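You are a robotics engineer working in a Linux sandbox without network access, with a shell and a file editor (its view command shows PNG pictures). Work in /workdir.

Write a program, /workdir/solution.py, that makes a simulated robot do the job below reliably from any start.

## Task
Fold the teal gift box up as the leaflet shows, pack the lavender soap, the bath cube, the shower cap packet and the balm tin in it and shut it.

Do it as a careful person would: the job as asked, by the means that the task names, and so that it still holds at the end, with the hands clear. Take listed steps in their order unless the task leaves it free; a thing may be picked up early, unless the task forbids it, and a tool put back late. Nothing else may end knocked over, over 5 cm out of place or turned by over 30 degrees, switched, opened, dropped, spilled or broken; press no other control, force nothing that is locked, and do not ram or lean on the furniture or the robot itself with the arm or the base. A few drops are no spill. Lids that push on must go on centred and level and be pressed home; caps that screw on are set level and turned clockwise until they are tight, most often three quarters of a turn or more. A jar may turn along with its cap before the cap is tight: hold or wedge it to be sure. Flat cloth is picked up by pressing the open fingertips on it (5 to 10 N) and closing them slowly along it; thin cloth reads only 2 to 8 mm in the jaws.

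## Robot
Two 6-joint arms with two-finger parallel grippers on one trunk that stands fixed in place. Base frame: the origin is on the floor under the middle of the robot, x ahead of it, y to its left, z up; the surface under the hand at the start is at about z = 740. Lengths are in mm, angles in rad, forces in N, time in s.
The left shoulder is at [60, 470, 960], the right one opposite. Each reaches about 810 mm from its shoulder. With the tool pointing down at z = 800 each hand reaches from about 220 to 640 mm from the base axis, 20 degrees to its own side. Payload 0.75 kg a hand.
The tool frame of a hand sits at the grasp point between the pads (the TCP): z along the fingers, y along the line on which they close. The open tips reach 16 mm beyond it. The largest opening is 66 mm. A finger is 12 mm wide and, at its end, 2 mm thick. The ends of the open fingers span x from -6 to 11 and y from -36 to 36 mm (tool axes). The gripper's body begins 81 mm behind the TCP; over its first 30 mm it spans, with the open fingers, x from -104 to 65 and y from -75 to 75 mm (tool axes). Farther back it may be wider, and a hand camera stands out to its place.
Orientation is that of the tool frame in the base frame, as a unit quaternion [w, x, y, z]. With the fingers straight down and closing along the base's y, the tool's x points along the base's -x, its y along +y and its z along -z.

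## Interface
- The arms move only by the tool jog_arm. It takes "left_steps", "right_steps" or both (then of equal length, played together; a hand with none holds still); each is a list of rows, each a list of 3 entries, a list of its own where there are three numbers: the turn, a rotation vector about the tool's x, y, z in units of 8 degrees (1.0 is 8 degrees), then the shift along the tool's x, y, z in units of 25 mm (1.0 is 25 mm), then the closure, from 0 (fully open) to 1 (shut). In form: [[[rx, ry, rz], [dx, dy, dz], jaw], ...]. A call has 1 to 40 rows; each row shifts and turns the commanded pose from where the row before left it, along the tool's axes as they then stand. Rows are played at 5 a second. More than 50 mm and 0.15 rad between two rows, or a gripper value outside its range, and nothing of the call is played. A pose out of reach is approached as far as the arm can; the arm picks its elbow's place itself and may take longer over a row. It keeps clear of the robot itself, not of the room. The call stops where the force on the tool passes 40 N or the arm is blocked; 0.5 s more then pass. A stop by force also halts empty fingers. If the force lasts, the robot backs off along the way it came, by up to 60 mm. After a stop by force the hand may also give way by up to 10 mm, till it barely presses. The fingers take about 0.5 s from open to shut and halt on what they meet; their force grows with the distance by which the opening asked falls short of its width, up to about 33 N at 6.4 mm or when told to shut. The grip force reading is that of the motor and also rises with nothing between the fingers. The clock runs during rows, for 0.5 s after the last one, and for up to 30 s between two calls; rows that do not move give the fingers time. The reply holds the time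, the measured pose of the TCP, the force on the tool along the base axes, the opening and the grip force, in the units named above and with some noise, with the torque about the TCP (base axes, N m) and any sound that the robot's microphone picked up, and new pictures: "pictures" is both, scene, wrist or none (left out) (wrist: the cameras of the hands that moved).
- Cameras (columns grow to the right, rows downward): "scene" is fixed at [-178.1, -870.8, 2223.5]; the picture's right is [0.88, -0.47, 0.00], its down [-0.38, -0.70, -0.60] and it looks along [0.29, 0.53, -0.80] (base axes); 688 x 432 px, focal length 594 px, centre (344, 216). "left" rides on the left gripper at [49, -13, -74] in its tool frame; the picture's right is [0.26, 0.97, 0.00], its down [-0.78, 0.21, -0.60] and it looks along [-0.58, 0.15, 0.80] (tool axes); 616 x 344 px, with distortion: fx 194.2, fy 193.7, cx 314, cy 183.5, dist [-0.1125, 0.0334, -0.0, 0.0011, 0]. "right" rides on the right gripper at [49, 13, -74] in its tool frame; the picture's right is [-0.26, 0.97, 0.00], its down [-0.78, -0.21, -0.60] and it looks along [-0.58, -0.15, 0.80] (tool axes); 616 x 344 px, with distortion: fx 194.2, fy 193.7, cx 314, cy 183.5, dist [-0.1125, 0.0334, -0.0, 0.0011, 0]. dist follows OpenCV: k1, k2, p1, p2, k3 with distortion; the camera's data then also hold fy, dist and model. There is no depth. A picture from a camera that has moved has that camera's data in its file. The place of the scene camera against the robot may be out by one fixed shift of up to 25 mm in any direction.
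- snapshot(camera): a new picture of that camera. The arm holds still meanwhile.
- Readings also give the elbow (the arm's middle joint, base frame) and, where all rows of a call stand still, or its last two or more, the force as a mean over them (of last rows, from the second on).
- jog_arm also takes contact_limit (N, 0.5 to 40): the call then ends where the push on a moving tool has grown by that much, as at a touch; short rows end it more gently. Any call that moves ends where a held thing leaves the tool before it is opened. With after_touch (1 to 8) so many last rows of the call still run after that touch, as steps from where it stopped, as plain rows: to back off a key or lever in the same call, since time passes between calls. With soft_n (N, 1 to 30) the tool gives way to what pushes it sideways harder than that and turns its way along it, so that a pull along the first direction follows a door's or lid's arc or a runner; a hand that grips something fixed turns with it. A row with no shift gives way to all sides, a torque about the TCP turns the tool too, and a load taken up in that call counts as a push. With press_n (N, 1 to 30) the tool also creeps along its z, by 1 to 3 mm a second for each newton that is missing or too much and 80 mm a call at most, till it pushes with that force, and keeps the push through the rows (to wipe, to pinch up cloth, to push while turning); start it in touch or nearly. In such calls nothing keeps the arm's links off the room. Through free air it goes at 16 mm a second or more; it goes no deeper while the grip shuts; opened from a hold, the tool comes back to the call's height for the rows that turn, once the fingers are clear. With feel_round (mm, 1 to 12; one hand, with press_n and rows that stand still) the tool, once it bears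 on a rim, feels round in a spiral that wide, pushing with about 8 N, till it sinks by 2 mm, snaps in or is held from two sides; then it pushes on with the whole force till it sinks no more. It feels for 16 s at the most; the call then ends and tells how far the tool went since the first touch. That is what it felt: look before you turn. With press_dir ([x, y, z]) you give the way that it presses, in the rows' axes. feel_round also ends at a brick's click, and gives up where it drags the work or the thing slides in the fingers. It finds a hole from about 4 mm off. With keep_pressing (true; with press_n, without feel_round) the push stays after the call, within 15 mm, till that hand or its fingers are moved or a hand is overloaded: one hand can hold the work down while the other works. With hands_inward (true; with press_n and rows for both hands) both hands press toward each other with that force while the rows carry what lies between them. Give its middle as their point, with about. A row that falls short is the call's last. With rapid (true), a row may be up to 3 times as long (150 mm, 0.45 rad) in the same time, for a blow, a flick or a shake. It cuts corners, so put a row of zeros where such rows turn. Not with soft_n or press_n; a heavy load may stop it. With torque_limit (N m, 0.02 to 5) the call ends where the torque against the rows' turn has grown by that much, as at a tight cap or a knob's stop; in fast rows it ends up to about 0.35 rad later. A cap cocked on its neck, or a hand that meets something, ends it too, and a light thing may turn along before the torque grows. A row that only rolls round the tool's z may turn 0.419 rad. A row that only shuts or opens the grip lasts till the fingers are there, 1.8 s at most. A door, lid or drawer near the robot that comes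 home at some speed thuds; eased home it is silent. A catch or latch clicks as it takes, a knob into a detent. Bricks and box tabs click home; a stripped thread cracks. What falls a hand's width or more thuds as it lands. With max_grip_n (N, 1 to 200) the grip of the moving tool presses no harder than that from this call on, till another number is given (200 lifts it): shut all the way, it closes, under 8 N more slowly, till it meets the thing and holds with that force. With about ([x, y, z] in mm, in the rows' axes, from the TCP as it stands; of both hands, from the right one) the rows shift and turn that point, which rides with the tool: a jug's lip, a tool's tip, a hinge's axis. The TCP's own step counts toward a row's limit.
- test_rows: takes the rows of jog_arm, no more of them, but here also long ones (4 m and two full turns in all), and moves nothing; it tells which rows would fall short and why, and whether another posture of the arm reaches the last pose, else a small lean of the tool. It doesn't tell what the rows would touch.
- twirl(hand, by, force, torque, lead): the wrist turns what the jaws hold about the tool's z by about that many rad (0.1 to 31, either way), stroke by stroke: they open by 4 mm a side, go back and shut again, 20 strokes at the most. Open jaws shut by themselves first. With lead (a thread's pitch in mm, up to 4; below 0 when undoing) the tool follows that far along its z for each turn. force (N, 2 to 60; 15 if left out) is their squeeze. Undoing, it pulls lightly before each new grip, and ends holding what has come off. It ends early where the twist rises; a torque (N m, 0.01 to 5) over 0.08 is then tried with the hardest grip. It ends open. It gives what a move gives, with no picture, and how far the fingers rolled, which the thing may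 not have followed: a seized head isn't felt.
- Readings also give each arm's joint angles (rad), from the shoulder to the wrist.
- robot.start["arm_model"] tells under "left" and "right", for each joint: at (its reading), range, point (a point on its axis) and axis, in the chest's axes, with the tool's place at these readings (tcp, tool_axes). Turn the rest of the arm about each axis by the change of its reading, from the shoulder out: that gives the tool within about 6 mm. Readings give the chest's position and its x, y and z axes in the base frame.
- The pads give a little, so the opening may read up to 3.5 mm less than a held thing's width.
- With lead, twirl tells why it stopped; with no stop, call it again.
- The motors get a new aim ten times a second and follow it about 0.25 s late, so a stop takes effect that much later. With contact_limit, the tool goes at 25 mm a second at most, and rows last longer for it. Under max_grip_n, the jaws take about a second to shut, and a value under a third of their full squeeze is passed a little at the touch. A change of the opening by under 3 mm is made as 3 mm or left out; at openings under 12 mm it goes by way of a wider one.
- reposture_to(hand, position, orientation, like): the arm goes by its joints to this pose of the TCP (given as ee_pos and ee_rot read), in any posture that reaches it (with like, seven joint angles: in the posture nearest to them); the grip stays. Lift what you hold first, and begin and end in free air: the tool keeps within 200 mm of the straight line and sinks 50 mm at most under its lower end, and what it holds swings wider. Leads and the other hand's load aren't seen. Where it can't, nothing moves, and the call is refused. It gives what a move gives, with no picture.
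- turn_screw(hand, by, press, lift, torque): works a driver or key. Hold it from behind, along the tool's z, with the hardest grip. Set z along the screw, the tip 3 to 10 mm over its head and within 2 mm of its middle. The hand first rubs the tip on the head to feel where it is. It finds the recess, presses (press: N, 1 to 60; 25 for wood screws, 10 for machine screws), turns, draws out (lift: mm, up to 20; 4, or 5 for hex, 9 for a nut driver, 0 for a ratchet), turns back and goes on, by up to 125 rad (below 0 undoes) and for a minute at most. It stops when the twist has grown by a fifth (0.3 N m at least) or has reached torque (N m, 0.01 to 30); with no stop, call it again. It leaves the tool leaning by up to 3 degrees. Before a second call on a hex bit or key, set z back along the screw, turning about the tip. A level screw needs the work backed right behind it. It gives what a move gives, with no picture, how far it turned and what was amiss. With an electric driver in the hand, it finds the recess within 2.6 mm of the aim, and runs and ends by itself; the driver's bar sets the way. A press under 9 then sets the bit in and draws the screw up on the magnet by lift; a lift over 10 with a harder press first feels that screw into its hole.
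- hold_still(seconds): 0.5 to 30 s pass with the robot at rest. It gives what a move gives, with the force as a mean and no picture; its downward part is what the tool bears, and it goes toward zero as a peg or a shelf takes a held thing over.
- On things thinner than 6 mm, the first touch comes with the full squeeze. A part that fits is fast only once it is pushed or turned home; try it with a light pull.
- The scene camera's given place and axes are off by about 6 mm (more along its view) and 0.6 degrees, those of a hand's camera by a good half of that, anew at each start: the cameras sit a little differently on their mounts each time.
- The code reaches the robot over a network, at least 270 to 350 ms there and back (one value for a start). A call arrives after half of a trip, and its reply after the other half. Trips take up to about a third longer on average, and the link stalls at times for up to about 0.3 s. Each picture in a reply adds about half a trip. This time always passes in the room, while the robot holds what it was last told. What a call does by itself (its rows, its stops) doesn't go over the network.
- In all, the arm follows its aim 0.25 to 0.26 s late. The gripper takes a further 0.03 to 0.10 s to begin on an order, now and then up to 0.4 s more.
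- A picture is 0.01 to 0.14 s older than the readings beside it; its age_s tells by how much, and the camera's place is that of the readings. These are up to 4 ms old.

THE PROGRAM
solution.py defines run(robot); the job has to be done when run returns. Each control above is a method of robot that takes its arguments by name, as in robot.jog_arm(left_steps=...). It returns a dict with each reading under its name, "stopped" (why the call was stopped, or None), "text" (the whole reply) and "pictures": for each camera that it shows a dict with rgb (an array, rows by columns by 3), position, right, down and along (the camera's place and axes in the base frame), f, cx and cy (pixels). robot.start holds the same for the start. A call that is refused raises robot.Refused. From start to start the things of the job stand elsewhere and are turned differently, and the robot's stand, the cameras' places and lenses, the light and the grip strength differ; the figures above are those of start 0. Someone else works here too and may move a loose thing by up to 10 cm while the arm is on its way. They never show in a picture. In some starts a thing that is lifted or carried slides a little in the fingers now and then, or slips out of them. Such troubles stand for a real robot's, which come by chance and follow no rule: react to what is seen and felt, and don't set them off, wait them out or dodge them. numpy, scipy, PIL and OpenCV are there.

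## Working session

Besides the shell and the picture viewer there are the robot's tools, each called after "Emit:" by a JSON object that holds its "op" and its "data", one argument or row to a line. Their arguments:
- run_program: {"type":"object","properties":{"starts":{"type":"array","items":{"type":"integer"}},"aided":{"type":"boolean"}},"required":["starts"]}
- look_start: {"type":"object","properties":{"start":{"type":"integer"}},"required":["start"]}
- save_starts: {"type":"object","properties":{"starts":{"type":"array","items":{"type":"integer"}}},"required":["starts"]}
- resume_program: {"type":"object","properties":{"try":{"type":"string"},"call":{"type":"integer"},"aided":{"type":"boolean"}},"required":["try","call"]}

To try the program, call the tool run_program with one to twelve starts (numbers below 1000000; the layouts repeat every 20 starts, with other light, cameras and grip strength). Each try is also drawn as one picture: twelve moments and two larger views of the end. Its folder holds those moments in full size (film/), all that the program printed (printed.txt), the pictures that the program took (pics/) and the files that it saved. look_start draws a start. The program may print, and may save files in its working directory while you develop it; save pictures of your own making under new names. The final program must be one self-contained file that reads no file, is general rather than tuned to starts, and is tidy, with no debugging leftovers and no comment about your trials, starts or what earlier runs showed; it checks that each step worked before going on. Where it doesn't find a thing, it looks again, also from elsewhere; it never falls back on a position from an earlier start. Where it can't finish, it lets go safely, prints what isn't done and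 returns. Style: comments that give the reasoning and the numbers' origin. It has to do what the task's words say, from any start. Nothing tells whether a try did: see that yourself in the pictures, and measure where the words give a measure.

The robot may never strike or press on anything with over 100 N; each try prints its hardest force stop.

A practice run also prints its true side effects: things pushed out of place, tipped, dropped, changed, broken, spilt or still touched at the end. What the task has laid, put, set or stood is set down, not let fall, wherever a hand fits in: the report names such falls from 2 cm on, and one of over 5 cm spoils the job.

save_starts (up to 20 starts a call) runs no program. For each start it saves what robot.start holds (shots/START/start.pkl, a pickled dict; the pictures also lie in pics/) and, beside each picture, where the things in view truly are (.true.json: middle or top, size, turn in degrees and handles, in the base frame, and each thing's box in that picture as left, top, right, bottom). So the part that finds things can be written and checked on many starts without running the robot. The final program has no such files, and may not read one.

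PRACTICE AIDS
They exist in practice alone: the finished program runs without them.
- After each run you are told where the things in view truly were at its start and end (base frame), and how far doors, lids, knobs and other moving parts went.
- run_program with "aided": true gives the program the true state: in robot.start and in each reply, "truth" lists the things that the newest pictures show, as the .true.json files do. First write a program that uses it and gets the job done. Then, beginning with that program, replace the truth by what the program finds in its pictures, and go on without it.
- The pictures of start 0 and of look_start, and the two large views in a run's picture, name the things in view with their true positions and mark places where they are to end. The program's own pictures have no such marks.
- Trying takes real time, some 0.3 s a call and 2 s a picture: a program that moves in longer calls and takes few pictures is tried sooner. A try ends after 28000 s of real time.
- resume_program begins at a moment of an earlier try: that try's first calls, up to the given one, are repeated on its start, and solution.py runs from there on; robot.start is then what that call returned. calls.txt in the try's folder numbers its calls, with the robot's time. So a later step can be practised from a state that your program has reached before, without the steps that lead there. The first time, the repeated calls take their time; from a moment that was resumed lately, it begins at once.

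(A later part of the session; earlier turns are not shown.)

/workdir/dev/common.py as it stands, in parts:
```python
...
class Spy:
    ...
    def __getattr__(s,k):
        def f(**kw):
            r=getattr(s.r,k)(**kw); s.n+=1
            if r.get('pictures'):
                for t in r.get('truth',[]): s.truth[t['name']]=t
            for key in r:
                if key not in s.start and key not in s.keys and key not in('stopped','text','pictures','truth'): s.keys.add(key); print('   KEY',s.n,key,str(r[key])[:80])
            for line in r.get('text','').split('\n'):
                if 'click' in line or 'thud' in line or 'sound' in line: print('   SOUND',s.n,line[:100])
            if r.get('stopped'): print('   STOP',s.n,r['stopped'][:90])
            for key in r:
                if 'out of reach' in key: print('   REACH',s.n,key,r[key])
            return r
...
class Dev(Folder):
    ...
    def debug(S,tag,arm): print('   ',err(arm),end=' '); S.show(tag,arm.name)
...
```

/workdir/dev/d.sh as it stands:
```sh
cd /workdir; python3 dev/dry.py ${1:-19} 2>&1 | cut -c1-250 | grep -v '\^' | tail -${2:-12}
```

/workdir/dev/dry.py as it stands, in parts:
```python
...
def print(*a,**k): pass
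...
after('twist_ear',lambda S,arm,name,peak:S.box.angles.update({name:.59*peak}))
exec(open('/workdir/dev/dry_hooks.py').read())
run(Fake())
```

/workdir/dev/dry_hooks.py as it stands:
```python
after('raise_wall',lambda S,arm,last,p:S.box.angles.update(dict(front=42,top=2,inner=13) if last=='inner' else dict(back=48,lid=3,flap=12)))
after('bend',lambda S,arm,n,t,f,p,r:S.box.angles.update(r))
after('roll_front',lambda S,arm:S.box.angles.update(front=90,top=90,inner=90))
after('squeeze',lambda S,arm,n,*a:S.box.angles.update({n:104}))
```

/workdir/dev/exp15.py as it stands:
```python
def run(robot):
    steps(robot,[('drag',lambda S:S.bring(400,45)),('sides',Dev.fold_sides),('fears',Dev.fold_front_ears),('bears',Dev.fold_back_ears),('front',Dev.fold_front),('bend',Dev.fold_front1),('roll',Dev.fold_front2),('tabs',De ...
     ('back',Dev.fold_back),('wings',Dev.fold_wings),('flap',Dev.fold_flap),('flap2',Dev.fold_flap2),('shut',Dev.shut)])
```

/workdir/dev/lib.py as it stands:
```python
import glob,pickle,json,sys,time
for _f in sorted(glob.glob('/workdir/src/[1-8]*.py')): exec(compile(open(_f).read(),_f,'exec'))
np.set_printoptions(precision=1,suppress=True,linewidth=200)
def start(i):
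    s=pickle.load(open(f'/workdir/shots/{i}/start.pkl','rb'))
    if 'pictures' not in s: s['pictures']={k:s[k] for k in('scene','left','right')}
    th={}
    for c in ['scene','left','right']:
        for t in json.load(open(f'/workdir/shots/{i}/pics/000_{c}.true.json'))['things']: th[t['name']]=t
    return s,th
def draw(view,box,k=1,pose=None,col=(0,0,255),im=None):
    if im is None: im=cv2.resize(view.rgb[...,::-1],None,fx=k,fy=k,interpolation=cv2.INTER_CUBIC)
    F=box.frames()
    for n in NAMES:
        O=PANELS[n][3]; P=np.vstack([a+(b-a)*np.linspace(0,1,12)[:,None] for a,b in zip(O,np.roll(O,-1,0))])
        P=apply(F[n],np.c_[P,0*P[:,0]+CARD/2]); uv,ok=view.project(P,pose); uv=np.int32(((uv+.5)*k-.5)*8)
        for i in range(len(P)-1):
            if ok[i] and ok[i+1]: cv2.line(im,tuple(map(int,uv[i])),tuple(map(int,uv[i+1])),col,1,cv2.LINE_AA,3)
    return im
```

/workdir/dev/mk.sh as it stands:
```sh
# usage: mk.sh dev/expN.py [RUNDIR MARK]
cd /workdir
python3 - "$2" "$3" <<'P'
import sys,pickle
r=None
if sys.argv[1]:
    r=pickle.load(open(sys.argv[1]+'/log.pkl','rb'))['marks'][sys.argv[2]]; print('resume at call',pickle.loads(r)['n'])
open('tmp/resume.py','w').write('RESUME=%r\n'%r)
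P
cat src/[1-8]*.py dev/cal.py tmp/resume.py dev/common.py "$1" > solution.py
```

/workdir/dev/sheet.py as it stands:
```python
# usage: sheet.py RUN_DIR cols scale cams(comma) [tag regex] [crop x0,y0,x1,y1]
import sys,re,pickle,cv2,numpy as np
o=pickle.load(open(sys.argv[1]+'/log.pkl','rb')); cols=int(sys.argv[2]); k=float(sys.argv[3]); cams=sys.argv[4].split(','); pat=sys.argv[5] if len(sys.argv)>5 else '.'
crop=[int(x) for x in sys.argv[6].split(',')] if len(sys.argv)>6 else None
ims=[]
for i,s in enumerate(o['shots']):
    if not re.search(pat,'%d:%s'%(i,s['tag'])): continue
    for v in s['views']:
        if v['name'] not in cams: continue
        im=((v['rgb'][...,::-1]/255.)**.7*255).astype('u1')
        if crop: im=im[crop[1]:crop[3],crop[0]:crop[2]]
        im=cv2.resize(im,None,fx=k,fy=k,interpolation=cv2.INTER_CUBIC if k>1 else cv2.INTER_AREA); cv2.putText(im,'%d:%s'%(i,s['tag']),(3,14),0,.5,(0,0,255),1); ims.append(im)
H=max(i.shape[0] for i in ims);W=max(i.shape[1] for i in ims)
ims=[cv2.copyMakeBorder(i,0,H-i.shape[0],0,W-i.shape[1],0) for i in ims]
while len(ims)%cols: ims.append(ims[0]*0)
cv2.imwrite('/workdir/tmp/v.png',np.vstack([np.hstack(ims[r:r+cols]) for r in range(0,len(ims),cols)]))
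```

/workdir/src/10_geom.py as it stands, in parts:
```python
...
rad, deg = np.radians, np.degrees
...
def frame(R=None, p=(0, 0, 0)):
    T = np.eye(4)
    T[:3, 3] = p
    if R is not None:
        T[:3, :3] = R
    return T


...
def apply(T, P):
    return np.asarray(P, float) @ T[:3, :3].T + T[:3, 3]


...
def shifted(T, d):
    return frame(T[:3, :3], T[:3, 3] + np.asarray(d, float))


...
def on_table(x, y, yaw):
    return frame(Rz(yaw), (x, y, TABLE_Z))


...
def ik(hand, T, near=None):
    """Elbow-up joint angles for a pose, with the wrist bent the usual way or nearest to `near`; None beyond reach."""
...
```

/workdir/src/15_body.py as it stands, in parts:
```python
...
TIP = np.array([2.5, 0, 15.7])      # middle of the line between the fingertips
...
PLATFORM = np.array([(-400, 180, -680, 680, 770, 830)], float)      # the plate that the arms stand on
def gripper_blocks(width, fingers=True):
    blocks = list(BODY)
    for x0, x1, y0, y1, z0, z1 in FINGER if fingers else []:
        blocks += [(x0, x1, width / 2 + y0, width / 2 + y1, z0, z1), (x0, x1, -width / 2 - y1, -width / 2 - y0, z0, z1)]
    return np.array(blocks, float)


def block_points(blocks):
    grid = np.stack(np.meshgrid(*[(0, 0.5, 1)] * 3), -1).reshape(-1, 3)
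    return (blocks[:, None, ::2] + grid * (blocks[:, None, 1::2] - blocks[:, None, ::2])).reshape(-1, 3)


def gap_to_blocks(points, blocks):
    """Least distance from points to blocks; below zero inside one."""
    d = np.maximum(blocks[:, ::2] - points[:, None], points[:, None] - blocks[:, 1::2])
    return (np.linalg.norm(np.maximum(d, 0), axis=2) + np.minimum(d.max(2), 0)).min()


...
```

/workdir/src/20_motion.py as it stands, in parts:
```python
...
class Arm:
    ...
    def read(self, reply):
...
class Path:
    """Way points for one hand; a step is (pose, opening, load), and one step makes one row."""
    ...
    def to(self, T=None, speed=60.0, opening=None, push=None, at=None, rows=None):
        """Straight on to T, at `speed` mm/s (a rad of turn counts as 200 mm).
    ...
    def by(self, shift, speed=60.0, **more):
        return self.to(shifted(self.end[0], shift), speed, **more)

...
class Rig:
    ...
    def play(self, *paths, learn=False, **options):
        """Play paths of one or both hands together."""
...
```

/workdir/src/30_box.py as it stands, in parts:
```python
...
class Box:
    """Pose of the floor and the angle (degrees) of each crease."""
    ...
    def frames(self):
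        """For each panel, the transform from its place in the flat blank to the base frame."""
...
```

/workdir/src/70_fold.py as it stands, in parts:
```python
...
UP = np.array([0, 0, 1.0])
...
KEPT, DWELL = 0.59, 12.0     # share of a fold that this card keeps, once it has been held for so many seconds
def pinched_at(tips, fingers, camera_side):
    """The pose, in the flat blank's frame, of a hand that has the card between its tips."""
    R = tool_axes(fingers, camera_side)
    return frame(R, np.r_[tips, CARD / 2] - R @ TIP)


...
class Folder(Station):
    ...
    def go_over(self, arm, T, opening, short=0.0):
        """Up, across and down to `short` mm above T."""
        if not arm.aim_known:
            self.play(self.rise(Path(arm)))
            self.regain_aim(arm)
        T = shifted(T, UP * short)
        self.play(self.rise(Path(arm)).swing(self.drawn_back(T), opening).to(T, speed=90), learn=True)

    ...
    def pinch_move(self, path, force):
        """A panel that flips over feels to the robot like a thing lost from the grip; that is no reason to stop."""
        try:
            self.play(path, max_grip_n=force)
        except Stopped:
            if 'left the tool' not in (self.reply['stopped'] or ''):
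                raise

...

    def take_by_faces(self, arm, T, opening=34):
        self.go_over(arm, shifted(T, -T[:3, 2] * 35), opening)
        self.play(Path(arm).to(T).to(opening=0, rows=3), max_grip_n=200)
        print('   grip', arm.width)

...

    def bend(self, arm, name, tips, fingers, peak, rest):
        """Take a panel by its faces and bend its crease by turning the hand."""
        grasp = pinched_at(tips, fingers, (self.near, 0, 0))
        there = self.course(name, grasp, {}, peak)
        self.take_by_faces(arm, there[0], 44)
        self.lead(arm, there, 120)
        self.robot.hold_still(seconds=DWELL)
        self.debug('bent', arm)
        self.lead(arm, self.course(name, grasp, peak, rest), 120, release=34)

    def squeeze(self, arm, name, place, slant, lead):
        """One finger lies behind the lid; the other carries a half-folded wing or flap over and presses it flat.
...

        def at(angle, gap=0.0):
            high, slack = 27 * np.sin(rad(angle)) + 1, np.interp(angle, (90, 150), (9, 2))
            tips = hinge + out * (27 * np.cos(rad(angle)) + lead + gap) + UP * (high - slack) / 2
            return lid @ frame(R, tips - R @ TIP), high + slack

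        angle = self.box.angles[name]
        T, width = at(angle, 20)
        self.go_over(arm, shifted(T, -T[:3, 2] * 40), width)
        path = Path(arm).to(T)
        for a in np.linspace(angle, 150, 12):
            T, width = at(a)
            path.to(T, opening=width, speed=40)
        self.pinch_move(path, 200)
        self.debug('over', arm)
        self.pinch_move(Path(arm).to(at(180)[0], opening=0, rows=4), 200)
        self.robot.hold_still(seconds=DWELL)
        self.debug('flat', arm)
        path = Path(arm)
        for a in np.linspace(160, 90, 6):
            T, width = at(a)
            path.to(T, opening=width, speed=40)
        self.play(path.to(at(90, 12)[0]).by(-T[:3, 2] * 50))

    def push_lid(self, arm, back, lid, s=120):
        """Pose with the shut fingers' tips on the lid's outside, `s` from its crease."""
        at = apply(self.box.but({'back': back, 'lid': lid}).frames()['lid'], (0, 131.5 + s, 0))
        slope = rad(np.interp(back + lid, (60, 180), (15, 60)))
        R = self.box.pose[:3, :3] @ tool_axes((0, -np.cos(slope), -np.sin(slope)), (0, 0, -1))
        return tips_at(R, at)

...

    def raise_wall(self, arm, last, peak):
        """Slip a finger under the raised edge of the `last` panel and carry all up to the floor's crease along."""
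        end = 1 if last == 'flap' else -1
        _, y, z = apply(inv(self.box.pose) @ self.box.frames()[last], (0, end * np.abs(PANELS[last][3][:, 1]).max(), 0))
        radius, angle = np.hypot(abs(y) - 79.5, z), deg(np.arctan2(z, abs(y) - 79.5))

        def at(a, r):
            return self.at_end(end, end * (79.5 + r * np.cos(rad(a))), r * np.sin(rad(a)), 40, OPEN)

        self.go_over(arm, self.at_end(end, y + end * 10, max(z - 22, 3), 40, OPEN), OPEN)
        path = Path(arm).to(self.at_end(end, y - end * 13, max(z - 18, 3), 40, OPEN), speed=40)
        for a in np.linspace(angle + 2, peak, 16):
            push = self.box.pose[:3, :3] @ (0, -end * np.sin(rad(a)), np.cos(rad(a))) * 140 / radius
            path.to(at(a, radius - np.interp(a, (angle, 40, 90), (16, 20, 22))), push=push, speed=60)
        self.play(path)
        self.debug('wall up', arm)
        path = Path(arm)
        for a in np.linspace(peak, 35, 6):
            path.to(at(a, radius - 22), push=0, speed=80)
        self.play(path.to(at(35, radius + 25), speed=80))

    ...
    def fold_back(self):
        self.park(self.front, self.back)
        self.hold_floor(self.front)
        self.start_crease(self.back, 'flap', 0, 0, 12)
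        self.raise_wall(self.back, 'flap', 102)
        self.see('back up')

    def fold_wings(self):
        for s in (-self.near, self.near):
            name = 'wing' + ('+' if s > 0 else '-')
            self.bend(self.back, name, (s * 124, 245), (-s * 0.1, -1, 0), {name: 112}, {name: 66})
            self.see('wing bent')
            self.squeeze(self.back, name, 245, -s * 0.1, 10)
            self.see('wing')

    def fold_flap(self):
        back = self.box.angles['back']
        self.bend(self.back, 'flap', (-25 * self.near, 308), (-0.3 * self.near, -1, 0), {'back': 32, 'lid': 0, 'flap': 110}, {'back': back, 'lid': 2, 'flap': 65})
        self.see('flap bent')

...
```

```bash
cd /workdir
python3 - <<'E'
s=open('src/70_fold.py').read()
s=s.replace("""    def take_by_faces(self, arm, T, opening=34):
        self.go_over(arm, shifted(T, -T[:3, 2] * 35), opening)""","""    def take_by_faces(self, arm, T, opening=34, run_in=35):
        self.go_over(arm, shifted(T, -T[:3, 2] * run_in), opening)""")
s=s.replace("def bend(self, arm, name, tips, fingers, peak, rest):","def bend(self, arm, name, tips, fingers, peak, rest, run_in=35):")
s=s.replace("self.take_by_faces(arm, there[0], 44)","self.take_by_faces(arm, there[0], 44, run_in)")
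s=s.replace("{name: 112}, {name: 66})","{name: 112}, {name: 66}, 110)")
s=s.replace(".by(-T[:3, 2] * 50))",".by(-T[:3, 2] * (50 if name == 'flap' else 110), 90))")
s=s.replace("{'back': 32, 'lid': 0, 'flap': 110}","{'back': min(back, 32), 'lid': 0, 'flap': 112}")
open('src/70_fold.py','w').write(s)
s=open('dev/dry_hooks.py').read().replace("back=48,lid=3,flap=12","back=32,lid=0,flap=15"); open('dev/dry_hooks.py','w').write(s)
E
sh dev/mk.sh dev/exp15.py; sh dev/d.sh 19 4; sed -i 's/(-s \* 0.1, -1, 0)/(-s * 0.1, -1, 0)/' src/70_fold.py; cat > dev/t20.py <<'E'
exec(open('dev/lib.py').read())
for hand,B,near in (('right',on_table(385,45,np.pi),1),('right',on_table(385,15,np.pi),1)):
 for back in (25,32,45,55):
  for s in (-1,1):
     name='wing'+'-+'[s>0]; g=pinched_at((s*124,245),(-s*.1,-1,0),(1,0,0)); q=None; out=[]
     for a in (0,56,112):
        T=Box(B,{'back':back,name:a}).frames()[name]@g; q=ik(hand,T,q); P=apply(T,block_points(gripper_blocks(10)))
        out.append('none' if q is None else '%.1f %.1f %.1f z%.0f p%.0f'%(*q[3:],P[:,2].min()-740,gap_to_blocks(P,PLATFORM)))
     print(B[1,3],back,name,' | '.join(out))
E
python3 dev/t20.py
```

```text
roll plat 129  | table 24 pinch_move:938 | leaf 22 pinch_move:938 | reach 56  | joint 304  | q4 492  | card 17 pinch_move:938 inner | hands 56 
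tabs plat 90  | table 10 press_tabs:1182 | leaf 39  | reach 50  | joint 137 press_tabs:1186 | q4 501  | card 3 press_tabs:1182 side+ | hands 17 press_tabs:1180
back plat 100  | table 29  | leaf 68  | reach 50  | joint 362  | q4 655  | card 19 hold_floor:1138 front | hands 42 
FAILED wings TypeError('<lambda>() takes 7 positional arguments but 8 were given')
45.0 25 wing- 1.3 1.2 -0.7 z40 p272 | 1.3 1.1 -1.6 z73 p249 | 1.4 1.0 -2.7 z76 p210
45.0 25 wing+ 2.1 1.1 -1.6 z40 p4 | 2.0 0.9 -0.3 z49 p29 | 1.7 0.9 0.9 z46 p57
45.0 32 wing- 1.2 1.1 -0.5 z72 p273 | 1.1 1.0 -1.4 z99 p256 | 1.3 0.9 -2.5 z104 p217
45.0 32 wing+ 2.1 0.9 -1.4 z71 p13 | 1.8 0.7 -0.1 z85 p47 | 1.5 0.8 1.1 z82 p58
45.0 45 wing- 0.9 1.1 -0.1 z111 p281 | 0.8 1.0 -1.0 z130 p271 | 0.8 0.8 -2.0 z133 p233
45.0 45 wing+ 1.7 0.5 -0.7 z111 p54 | 1.2 0.5 0.8 z130 p85 | 1.0 0.7 1.8 z133 p90
45.0 55 wing- 0.7 1.1 0.1 z131 p291 | 0.5 1.1 -0.7 z146 p282 | 0.5 0.9 -1.6 z149 p246
45.0 55 wing+ 0.9 0.4 0.2 z131 p74 | 0.6 0.5 1.5 z146 p102 | 0.6 0.7 2.3 z149 p123
15.0 25 wing- 1.3 1.3 -0.7 z40 p272 | 1.2 1.1 -1.6 z73 p249 | 1.4 1.0 -2.7 z76 p210
15.0 25 wing+ 2.0 1.1 -1.6 z40 p4 | 1.9 1.0 -0.3 z49 p29 | 1.6 1.0 0.8 z46 p57
15.0 32 wing- 1.2 1.2 -0.5 z72 p273 | 1.1 1.1 -1.4 z99 p256 | 1.2 0.9 -2.5 z104 p217
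15.0 32 wing+ 2.0 0.9 -1.4 z71 p13 | 1.7 0.8 -0.1 z85 p47 | 1.5 0.8 1.1 z82 p58
15.0 45 wing- 0.9 1.1 -0.2 z111 p281 | 0.8 1.0 -1.0 z130 p271 | 0.9 0.9 -2.1 z133 p233
15.0 45 wing+ 1.6 0.5 -0.8 z111 p54 | 1.2 0.5 0.7 z130 p85 | 1.0 0.7 1.7 z133 p90
15.0 55 wing- 0.7 1.1 0.1 z131 p291 | 0.6 1.1 -0.7 z146 p282 | 0.5 0.9 -1.7 z149 p246
15.0 55 wing+ 0.9 0.4 0.0 z131 p74 | 0.6 0.6 1.4 z146 p102 | 0.6 0.7 2.2 z149 p123
```

```bash
cd /workdir; python3 - <<'E'
s=open('src/70_fold.py').read()
s=s.replace("def raise_wall(self, arm, last, peak):","def raise_wall(self, arm, last, peak, dwell=1.0):")
s=s.replace("        self.debug('wall up', arm)\n","        self.robot.hold_still(seconds=dwell)\n        self.debug('wall up', arm)\n")
s=s.replace("self.raise_wall(self.back, 'flap', 102)","self.raise_wall(self.back, 'flap', 102, DWELL)")
s=s.replace("for a in np.linspace(peak, 35, 6):","for a in np.linspace(peak, 30, 6):").replace("at(35, radius + 25)","at(30, radius + 25)")
open('src/70_fold.py','w').write(s)
s=open('dev/dry_hooks.py').read().replace("back=32,lid=0,flap=15","back=47,lid=0,flap=15").replace("t,f,p,r:","t,f,p,r,*a:").replace("last,p:","last,*p:"); open('dev/dry_hooks.py','w').write(s)
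E
sh dev/mk.sh dev/exp15.py; sh dev/d.sh 19 4;  sh dev/mk.sh dev/exp15.py runs/038_start19 tabs
```

```text
wings plat 54  | table 134  | leaf 12 pinch_move:938 | reach 75  | joint 469  | q4 361  | card 7 lead:1034 flap | hands 141 
flap plat 124  | table 108  | leaf 172  | reach 53  | joint 312  | q4 515  | card 15 lead:1034 wing+ | hands 51 
flap2 plat 168  | table 153  | leaf 164  | reach 64  | joint 609  | q4 724  | card 41  | hands 121 
shut plat 103  | table 30  | leaf 116  | reach 33  | joint 219  | q4 623  | card -7 shut:1272 flap | hands 41 
resume at call 246
```

Emit:
{"op": "resume_program", "data": {
  "try": "runs/038_start19",
  "call": 246,
  "aided": true
}}

```text
start 19: the program ran to its end; ended at 1047 s after 95 calls; force stops 1, the hardest at 45 N; side effects: guest box front is still touched; picture: runs/040_start19/film.png
truly, at the start (base frame, mm): teal gift box middle [440.0, 63.0, 741.0], turned -177.0 degrees; lavender soap middle [318.0, 325.0, 751.0], turned -116.0 degrees; teal gift box inside top [440.0, 62.0, 742.0], turned -177.0 degrees; bath cube middle [569.0, -326.0, 752.0], turned -103.0 degrees; shower cap packet middle [528.0, -432.0, 749.0], turned -101.0 degrees; balm tin middle [582.0, 297.0, 750.0], turned -24.0 degrees; teal gift box right lid wing middle [340.0, -155.0, 741.0], turned to 0.0 degrees (shut 90.0, open 0.0); teal gift box wall top middle [432.0, 197.0, 741.0], turned to -0.0 degrees (shut 90.0, open 0.0); teal gift box right front ear middle [312.0, 162.0, 741.0], turned to -0.0 degrees (shut 90.0, open 0.0); teal gift box front wall middle [434.0, 168.0, 741.0], turned to -0.0 degrees (shut 90.0, open 0.0); teal gift box inner wall middle [430.0, 224.0, 741.0], turned to -0.0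 degrees (shut 90.0, open 0.0); teal gift box lid middle [452.0, -145.0, 741.0], turned to 0.0 degrees (shut 90.0, open 0.0); teal gift box lid flap middle [458.0, -242.0, 741.0], turned to 0.0 degrees (shut 90.0, open 0.0); teal gift box right back ear middle [325.0, -49.0, 741.0], turned to 0.0 degrees (shut 90.0, open 0.0); teal gift box right side middle [318.0, 56.0, 741.0], turned to 0.0 degrees (shut 90.0, open 0.0); teal gift box back wall middle [446.0, -43.0, 741.0], turned to -0.0 degrees (shut 90.0, open 0.0)
truly, at the end (base frame, mm): teal gift box middle [390.0, 77.0, 741.0], turned -179.0 degrees; lavender soap middle [318.0, 325.0, 751.0], turned -116.0 degrees; teal gift box inside top [390.0, 76.0, 742.0], turned -179.0 degrees; bath cube middle [569.0, -326.0, 752.0], turned -103.0 degrees; shower cap packet middle [528.0, -432.0, 749.0], turned -101.0 degrees; balm tin middle [582.0, 297.0, 750.0], turned -24.0 degrees; teal gift box wall top middle [388.0, 155.0, 793.0], turned to 85.9 degrees (shut 90.0, open 0.0); teal gift box front wall middle [388.0, 157.0, 767.0], turned to 89.5 degrees (shut 90.0, open 0.0); teal gift box lid flap middle [396.0, -217.0, 752.0], turned to 34.7 degrees (shut 90.0, open 0.0); teal gift box left side middle [486.0, 79.0, 767.0], turned to 90.9 degrees (shut 90.0, open 0.0); teal gift box lid middle [394.0, -122.0, 756.0], turned to -41.3 degrees (shut 90.0, open 0.0); teal gift box right side middle [295.0, 75.0, 767.0], turned to 90.9 degrees (shut 90.0, open 0.0); teal gift box left lid wing middle [490.0, -127.0, 775.0], turned to 82.4 degrees (shut 90.0, open 0.0); teal gift box right lid wing middle [303.0, -131.0, 775.0], turned to 93.3 degrees (shut 90.0, open 0.0); teal gift box left back ear middle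 [460.0, 2.0, 766.0], turned to 91.0 degrees (shut 90.0, open 0.0); teal gift box right back ear middle [324.0, 0.0, 766.0], turned to 93.4 degrees (shut 90.0, open 0.0)
truly, parts that move: teal gift box right lid wing turns from 90 (shut) to 0 (open) degrees: 0 at the start, -0.2 to 156 on the way, 93.3 at the end; teal gift box wall top turns from 90 (shut) to 0 (open) degrees: -0 at the start, -0 to 86.9 on the way, 85.9 at the end; teal gift box right front ear turns from 90 (shut) to 0 (open) degrees: -0 at the start, -0 to 89.6 on the way, 89.6 at the end; teal gift box front wall turns from 90 (shut) to 0 (open) degrees: -0 at the start, -0 to 89.5 on the way, 89.5 at the end; teal gift box inner wall turns from 90 (shut) to 0 (open) degrees: -0 at the start, -0 to 93.2 on the way, 93.2 at the end; teal gift box lid turns from 90 (shut) to 0 (open) degrees: 0 at the start, -75.5 to 13.9 on the way, -41.3 at the end; teal gift box lid flap turns from 90 (shut) to 0 (open) degrees: 0 at the start, -1.6 to 111.7 on the way, 34.7 at the end; teal gift box right back ear turns from 90 (shut) to 0 (open) degrees: 0 at the start, 0 to 93.6 on the way, 93.4 at the end
ool's z of [5.411, -0.698]
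   catch cmd -1.2 roll -1.4 w 57.7
[260] pinched t=775 391 40 741 -180.0  flap:19
   KEY 264 left_mean force [0.57, -3.24, 11.68]
   KEY 264 right_mean force [3.31, 2.82, 0.72]
    r err [-0.1  0.3  0.8] F [5. 4. 1.] w 66 [265] wall up t=794 391 41 741 -180.0  back:90 flap:23 lid:12
[269] back up t=814 391 41 741 -180.0  back:38 ear_f+:90 flap:20
== mark back call 270
   grip 1.0
    r err [-0.8  1.2 -0. ] F [ 1.  1. -2.] w 1 [275] bent t=832 391 41 741 -180.0  flap:7 wing-:112
[279] wing bent t=851 391 41 741 -180.0  back:36 flap:14 wing-:66
    r err [ 5.5 -3.5  3. ] F [ 1. -1. -0.] w 17 [282] over t=861 389 41 741 179.0  ear_f-:90 lid:-2 wing-:116
    r err [ 7.1 -4.5  2.3] F [ 7.  1. -1.] w 8 [285] flat t=864 389 41 741 178.0  ear_f-:90 wing-:139
[289] wing t=882 389 41 741 178.0  back:38 ear_f-:90 wing-:83
   grip 1.0
    r err [ 0.4 -0.3 -0.6] F [ 1.  2. -3.] w 1 [294] bent t=901 389 41 741 178.0  flap:-1 wing+:110
[298] wing bent t=919 389 41 741 178.0  flap:6 wing+:65
    r err [-2.2 -0.5 -1.1] F [-3. -3.  0.] w 17 [301] over t=931 392 43 741 180.0  lid:-2 wing+:120
    r err [-1.4  0.9  0.8] F [-3. -1.  0.] w 4 [304] flat t=934 393 44 741 -179.0  back:39 lid:-3 wing+:156
[308] wing t=952 393 44 741 -179.0  wing+:93
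== mark wings call 309
   grip 1.0
    r err [ 0.2  0.6 -0.2] F [ 5.  9. -1.] w 1 [314] bent t=968 392 44 741 -180.0  flap:112
[318] flap bent t=986 392 44 741 -180.0  flap:66
== mark flap call 319
   KEY 321 stopped in row 19 (right hand) the held thing left the tool; the commanded pose is now the measured one
   STOP 321 stopped in row 19 (right hand): the held thing left the tool; the commanded pose is now th
    r err [0. 0. 0.] F [-1. -1. -0.] w 16 [322] over t=998 393 45 741 -179.0  back:90 flap:59 lid:-75
    r err [ 4.2 -0.4  8.2] F [-4. -2. -0.] w 1 [325] flat t=1001 390 81 741 -179.0  back:62 flap:14 lid:-39
[329] flap t=1018 390 81 741 -179.0  back:32 lid:-41
== mark flap2 call 330
   KEY 336 stops so far 1, the hardest at 45 N
   KEY 336 stopped in row 36 (right hand) the force on the tool passed its limit at 45 N (the readings are from after the 
   STOP 336 stopped in row 36 (right hand): the force on the tool passed its limit at 45 N (the readin
FAILED shut Stopped('a move was cut short: stopped in row 36 (right hand): the force on the tool passed its limit at 45 N (the readings are from after the stop); the commanded pose is now the measured one')
[339] failed t=1046 390 77 741 -179.0  flap:35
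```

```bash
cd /workdir; python3 dev/sheet.py runs/040_start19 3 0.8 scene,right,left '^(5|6|12|13|14|15):'; python3 -c "
import pickle
o=pickle.load(open('/workdir/runs/040_start19/log.pkl','rb')); print([(i,s['tag']) for i,s in enumerate(o['shots'])])"
```

```text
[(0, 'pinched'), (1, 'wall up'), (2, 'back up'), (3, 'bent'), (4, 'wing bent'), (5, 'over'), (6, 'flat'), (7, 'wing'), (8, 'bent'), (9, 'wing bent'), (10, 'over'), (11, 'flat'), (12, 'wing'), (13, 'bent'), (14, 'flap bent'), (15, 'over'), (16, 'flat'), (17, 'flap'), (18, 'failed')]
```

View /workdir/tmp/v.png

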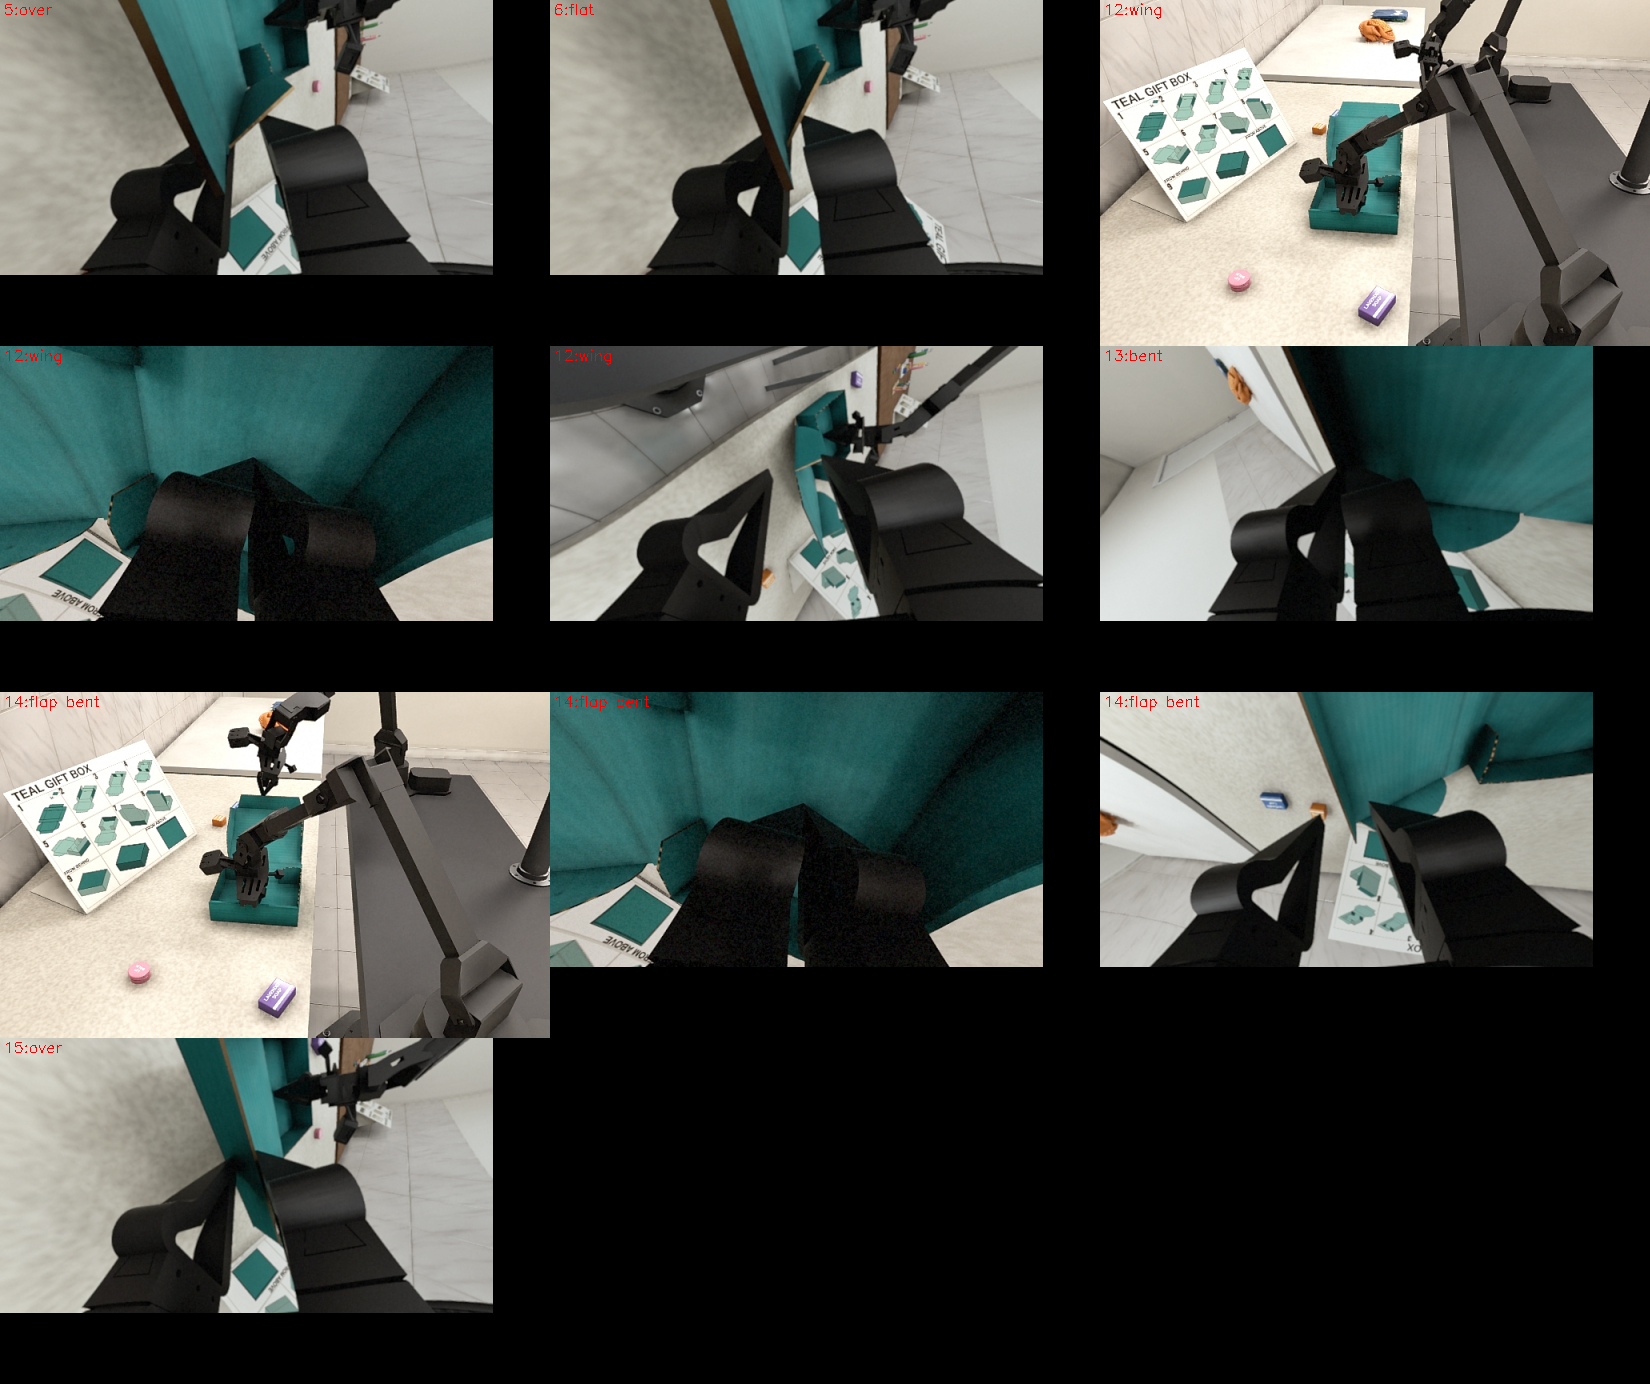

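```bash
cd /workdir
python3 - <<'E'
s=open('src/70_fold.py').read()
a=s.index("        def at(angle, gap=0.0):\n            high, slack"); b=s.index("    def push_lid")
s=s[:a]+'''        def at(angle, gap=0.0):
            high, slack = 35 * np.sin(rad(angle)) + 1, np.interp(angle, (90, 140), (12, 2))
            tips = hinge + out * (35 * np.cos(rad(angle)) + lead + gap) + UP * (high - slack) / 2
            return lid @ frame(R, tips - R @ TIP), high + slack

        angle = self.box.angles[name]
        T, width = at(angle, 20)
        self.go_over(arm, shifted(T, -T[:3, 2] * 40), width)
        path = Path(arm).to(T)
        for k, a in enumerate(np.linspace(angle, 145, 12)):
            T, width = at(a)
            path.to(T, opening=width, push=-lid[:3, :3] @ out * np.interp(a, (angle, 120), (0, 3)), speed=40)
            if name == 'flap' and k in (0, 3, 7):
                self.pinch_move(path, 200)
                self.debug('at %d' % a, arm)
                path = Path(arm)
        self.pinch_move(path, 200)
        self.debug('over', arm)
        self.pinch_move(Path(arm).to(at(180)[0], opening=0, push=0, rows=4), 200)
        self.robot.hold_still(seconds=DWELL)
        self.debug('flat', arm)
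        path = Path(arm)
        for a in np.linspace(160, 90, 6):
            T, width = at(a)
            path.to(T, opening=width, push=0, speed=40)
        self.play(path.to(at(90, 12)[0]).by(-T[:3, 2] * (50 if name == 'flap' else 110), 90))

'''+s[b:]
s=s.replace("self.squeeze(self.back, name, 245, -s * 0.1, 10)","self.squeeze(self.back, name, 245, -s * 0.1, 2)")
s=s.replace("{'back': min(back, 32), 'lid': 0, 'flap': 112}, {'back': back, 'lid': 2, 'flap': 65}","{'back': 10, 'lid': 0, 'flap': 136}, {'back': back - 3, 'lid': 0, 'flap': 80}")
open('src/70_fold.py','w').write(s)
s=open('dev/dry_hooks.py').read().replace("back=47,lid=0,flap=15","back=38,lid=0,flap=15"); open('dev/dry_hooks.py','w').write(s)
s=open('dev/common.py').read().replace("if key not in s.start and","if key not in s.start and 'mean force' not in key and 'allow a turn' not in key and key not in('taken','stops so far') and not key.startswith('stopped') and"); open('dev/common.py','w').write(s)
E
sh dev/mk.sh dev/exp15.py; sh dev/d.sh 19 4;  sh dev/mk.sh dev/exp15.py runs/040_start19 back
```

```text
wings plat 36  | table 97  | leaf 4 pinch_move:938 | reach 96  | joint 461  | q4 520  | card 7 squeeze:1102 flap | hands 157 
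flap plat 92  | table 31  | leaf 141  | reach 70  | joint 230  | q4 427  | card 2 lead:1034 flap | hands 17 lead:1034
flap2 plat 147  | table 89  | leaf 140  | reach 97  | joint 712  | q4 843  | card 45  | hands 114 
shut plat 101  | table 30  | leaf 116  | reach 33  | joint 219  | q4 623  | card 1 shut:1276 flap | hands 41 
resume at call 270
```

Emit:
{"op": "resume_program", "data": {
  "try": "runs/040_start19",
  "call": 270,
  "aided": true
}}

```text
start 19: the program ran to its end; ended at 1052 s after 77 calls; force stops 1, the hardest at 55 N; side effects: none; picture: runs/041_start19/film.png
truly, at the start (base frame, mm): teal gift box middle [440.0, 63.0, 741.0], turned -177.0 degrees; lavender soap middle [318.0, 325.0, 751.0], turned -116.0 degrees; teal gift box inside top [440.0, 62.0, 742.0], turned -177.0 degrees; bath cube middle [569.0, -326.0, 752.0], turned -103.0 degrees; shower cap packet middle [528.0, -432.0, 749.0], turned -101.0 degrees; balm tin middle [582.0, 297.0, 750.0], turned -24.0 degrees; teal gift box right lid wing middle [340.0, -155.0, 741.0], turned to 0.0 degrees (shut 90.0, open 0.0); teal gift box wall top middle [432.0, 197.0, 741.0], turned to -0.0 degrees (shut 90.0, open 0.0); teal gift box right front ear middle [312.0, 162.0, 741.0], turned to -0.0 degrees (shut 90.0, open 0.0); teal gift box front wall middle [434.0, 168.0, 741.0], turned to -0.0 degrees (shut 90.0, open 0.0); teal gift box inner wall middle [430.0, 224.0, 741.0], turned to -0.0 degrees (shut 90.0, open 0.0); teal gift box lid middle [452.0, -145.0, 741.0], turned to 0.0 degrees (shut 90.0, open 0.0); teal gift box lid flap middle [458.0, -242.0, 741.0], turned to 0.0 degrees (shut 90.0, open 0.0); teal gift box right back ear middle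 [325.0, -49.0, 741.0], turned to 0.0 degrees (shut 90.0, open 0.0); teal gift box right side middle [318.0, 56.0, 741.0], turned to 0.0 degrees (shut 90.0, open 0.0); teal gift box back wall middle [446.0, -43.0, 741.0], turned to -0.0 degrees (shut 90.0, open 0.0)
truly, at the end (base frame, mm): teal gift box middle [392.0, 39.0, 741.0], turned -179.0 degrees; lavender soap middle [318.0, 325.0, 751.0], turned -116.0 degrees; bath cube middle [569.0, -326.0, 752.0], turned -103.0 degrees; shower cap packet middle [528.0, -432.0, 749.0], turned -101.0 degrees; balm tin middle [582.0, 297.0, 750.0], turned -24.0 degrees; teal gift box front wall middle [390.0, 119.0, 767.0], turned to 89.5 degrees (shut 90.0, open 0.0); teal gift box wall top middle [390.0, 117.0, 793.0], turned to 86.1 degrees (shut 90.0, open 0.0); teal gift box lid flap middle [400.0, -254.0, 763.0], turned to 64.5 degrees (shut 90.0, open 0.0); teal gift box left side middle [488.0, 42.0, 767.0], turned to 90.9 degrees (shut 90.0, open 0.0); teal gift box right side middle [297.0, 37.0, 767.0], turned to 90.9 degrees (shut 90.0, open 0.0); teal gift box lid middle [398.0, -168.0, 743.0], turned to -2.6 degrees (shut 90.0, open 0.0); teal gift box left lid wing middle [485.0, -170.0, 763.0], turned to 103.3 degrees (shut 90.0, open 0.0); teal gift box right lid wing middle [310.0, -174.0, 763.0], turned to 103.4 degrees (shut 90.0, open 0.0); teal gift box left back ear middle [462.0, -36.0, 766.0], turned to 90.7 degrees (shut 90.0, open 0.0); teal gift box right back ear middle [326.0, -38.0, 766.0], turned to 93.4 degrees (shut 90.0, open 0.0); teal gift box back wall middle [395.0, -66.0, 742.0], turned to 2.7 degrees (shut 90.0, open 0.0)
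truly, parts that move: teal gift box right lid wing turns from 90 (shut) to 0 (open) degrees: 0 at the start, 0 to 172 on the way, 103.4 at the end; teal gift box wall top turns from 90 (shut) to 0 (open) degrees: -0 at the start, -0 to 86.9 on the way, 86.1 at the end; teal gift box right front ear turns from 90 (shut) to 0 (open) degrees: -0 at the start, -0 to 89.6 on the way, 89.6 at the end; teal gift box front wall turns from 90 (shut) to 0 (open) degrees: -0 at the start, -0 to 89.5 on the way, 89.5 at the end; teal gift box inner wall turns from 90 (shut) to 0 (open) degrees: -0 at the start, -0 to 93 on the way, 93 at the end; teal gift box lid turns from 90 (shut) to 0 (open) degrees: 0 at the start, -3.1 to 13.9 on the way, -2.6 at the end; teal gift box lid flap turns from 90 (shut) to 0 (open) degrees: 0 at the start, -4.4 to 134.9 on the way, 64.5 at the end; teal gift box right back ear turns from 90 (shut) to 0 (open) degrees: 0 at the start, 0 to 93.6 on the way, 93.4 at the end
   grip 1.0
    r err [-0.2  1.   0.3] F [ 5.  2. -0.] w 1 [275] bent t=831 391 42 741 -180.0  flap:5 wing-:112
[279] wing bent t=849 390 41 741 -180.0  flap:13 wing-:66
    r err [-8.7  3.6 -2.6] F [ 2. -1. -0.] w 22 [282] over t=860 390 42 741 -180.0  wing-:154
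    r err [-2.7  4.4 -0.6] F [-2.  4. -1.] w 7 [285] flat t=862 391 41 741 -180.0  wing-:172
[289] wing t=880 391 42 741 -179.0  back:34 wing-:104
   grip 1.0
    r err [-0.8 -0.3 -0.1] F [-2.  0. -2.] w 1 [294] bent t=899 391 42 741 -179.0  flap:-4 lid:-2 wing+:111
[298] wing bent t=917 391 42 741 -179.0  flap:3 wing+:65
    r err [10.5 -4.7  2.6] F [-3. -0. -1.] w 23 [301] over t=929 392 42 741 -179.0  lid:-2 wing+:152
    r err [ 4.6 -2.8  3.2] F [-2. -4.  3.] w 6 [304] flat t=932 392 43 741 -179.0  wing+:172
[308] wing t=950 392 43 741 -179.0  back:32 wing+:104
== mark wings call 309
   grip 1.0
    r err [-0.6  1.9  1.5] F [ 1.  6. -1.] w 1 [314] bent t=964 391 42 741 -179.0  flap:135
[318] flap bent t=983 391 42 741 -179.0  back:17 flap:80
== mark flap call 319
    r err [ 1.4 -1.9  1.7] F [ 0.  0. -1.] w 48 [322] at 80 t=997 391 42 741 -179.0  back:13 flap:64 lid:-3
    r err [ 1.2 -0.7  0.8] F [-1. -2.  1.] w 45 [324] at 98 t=999 391 43 741 -179.0  back:13 flap:106 lid:-2
    r err [-2.2  4.2 -0.8] F [-1. -1. -2.] w 37 [326] at 121 t=1002 391 43 741 -179.0  flap:135
    r err [-2.6  6.2 -0.3] F [ 3.  1. -1.] w 23 [328] over t=1005 391 43 741 -179.0  flap:104 lid:-3
    r err [1.2 1.3 2.4] F [ 1. -0.  0.] w 0 [331] flat t=1008 392 43 741 -179.0  lid:-3
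[335] flap t=1025 392 43 741 -179.0  back:2 flap:64 lid:-3
== mark flap2 call 336
   STOP 342 stopped in row 16 (right hand): the force on the tool passed its limit at 55 N (the readin
FAILED shut Stopped('a move was cut short: stopped in row 16 (right hand): the force on the tool passed its limit at 55 N (the readings are from after the stop); the commanded pose is now the measured one')
[345] failed t=1051 392 39 741 -179.0
```

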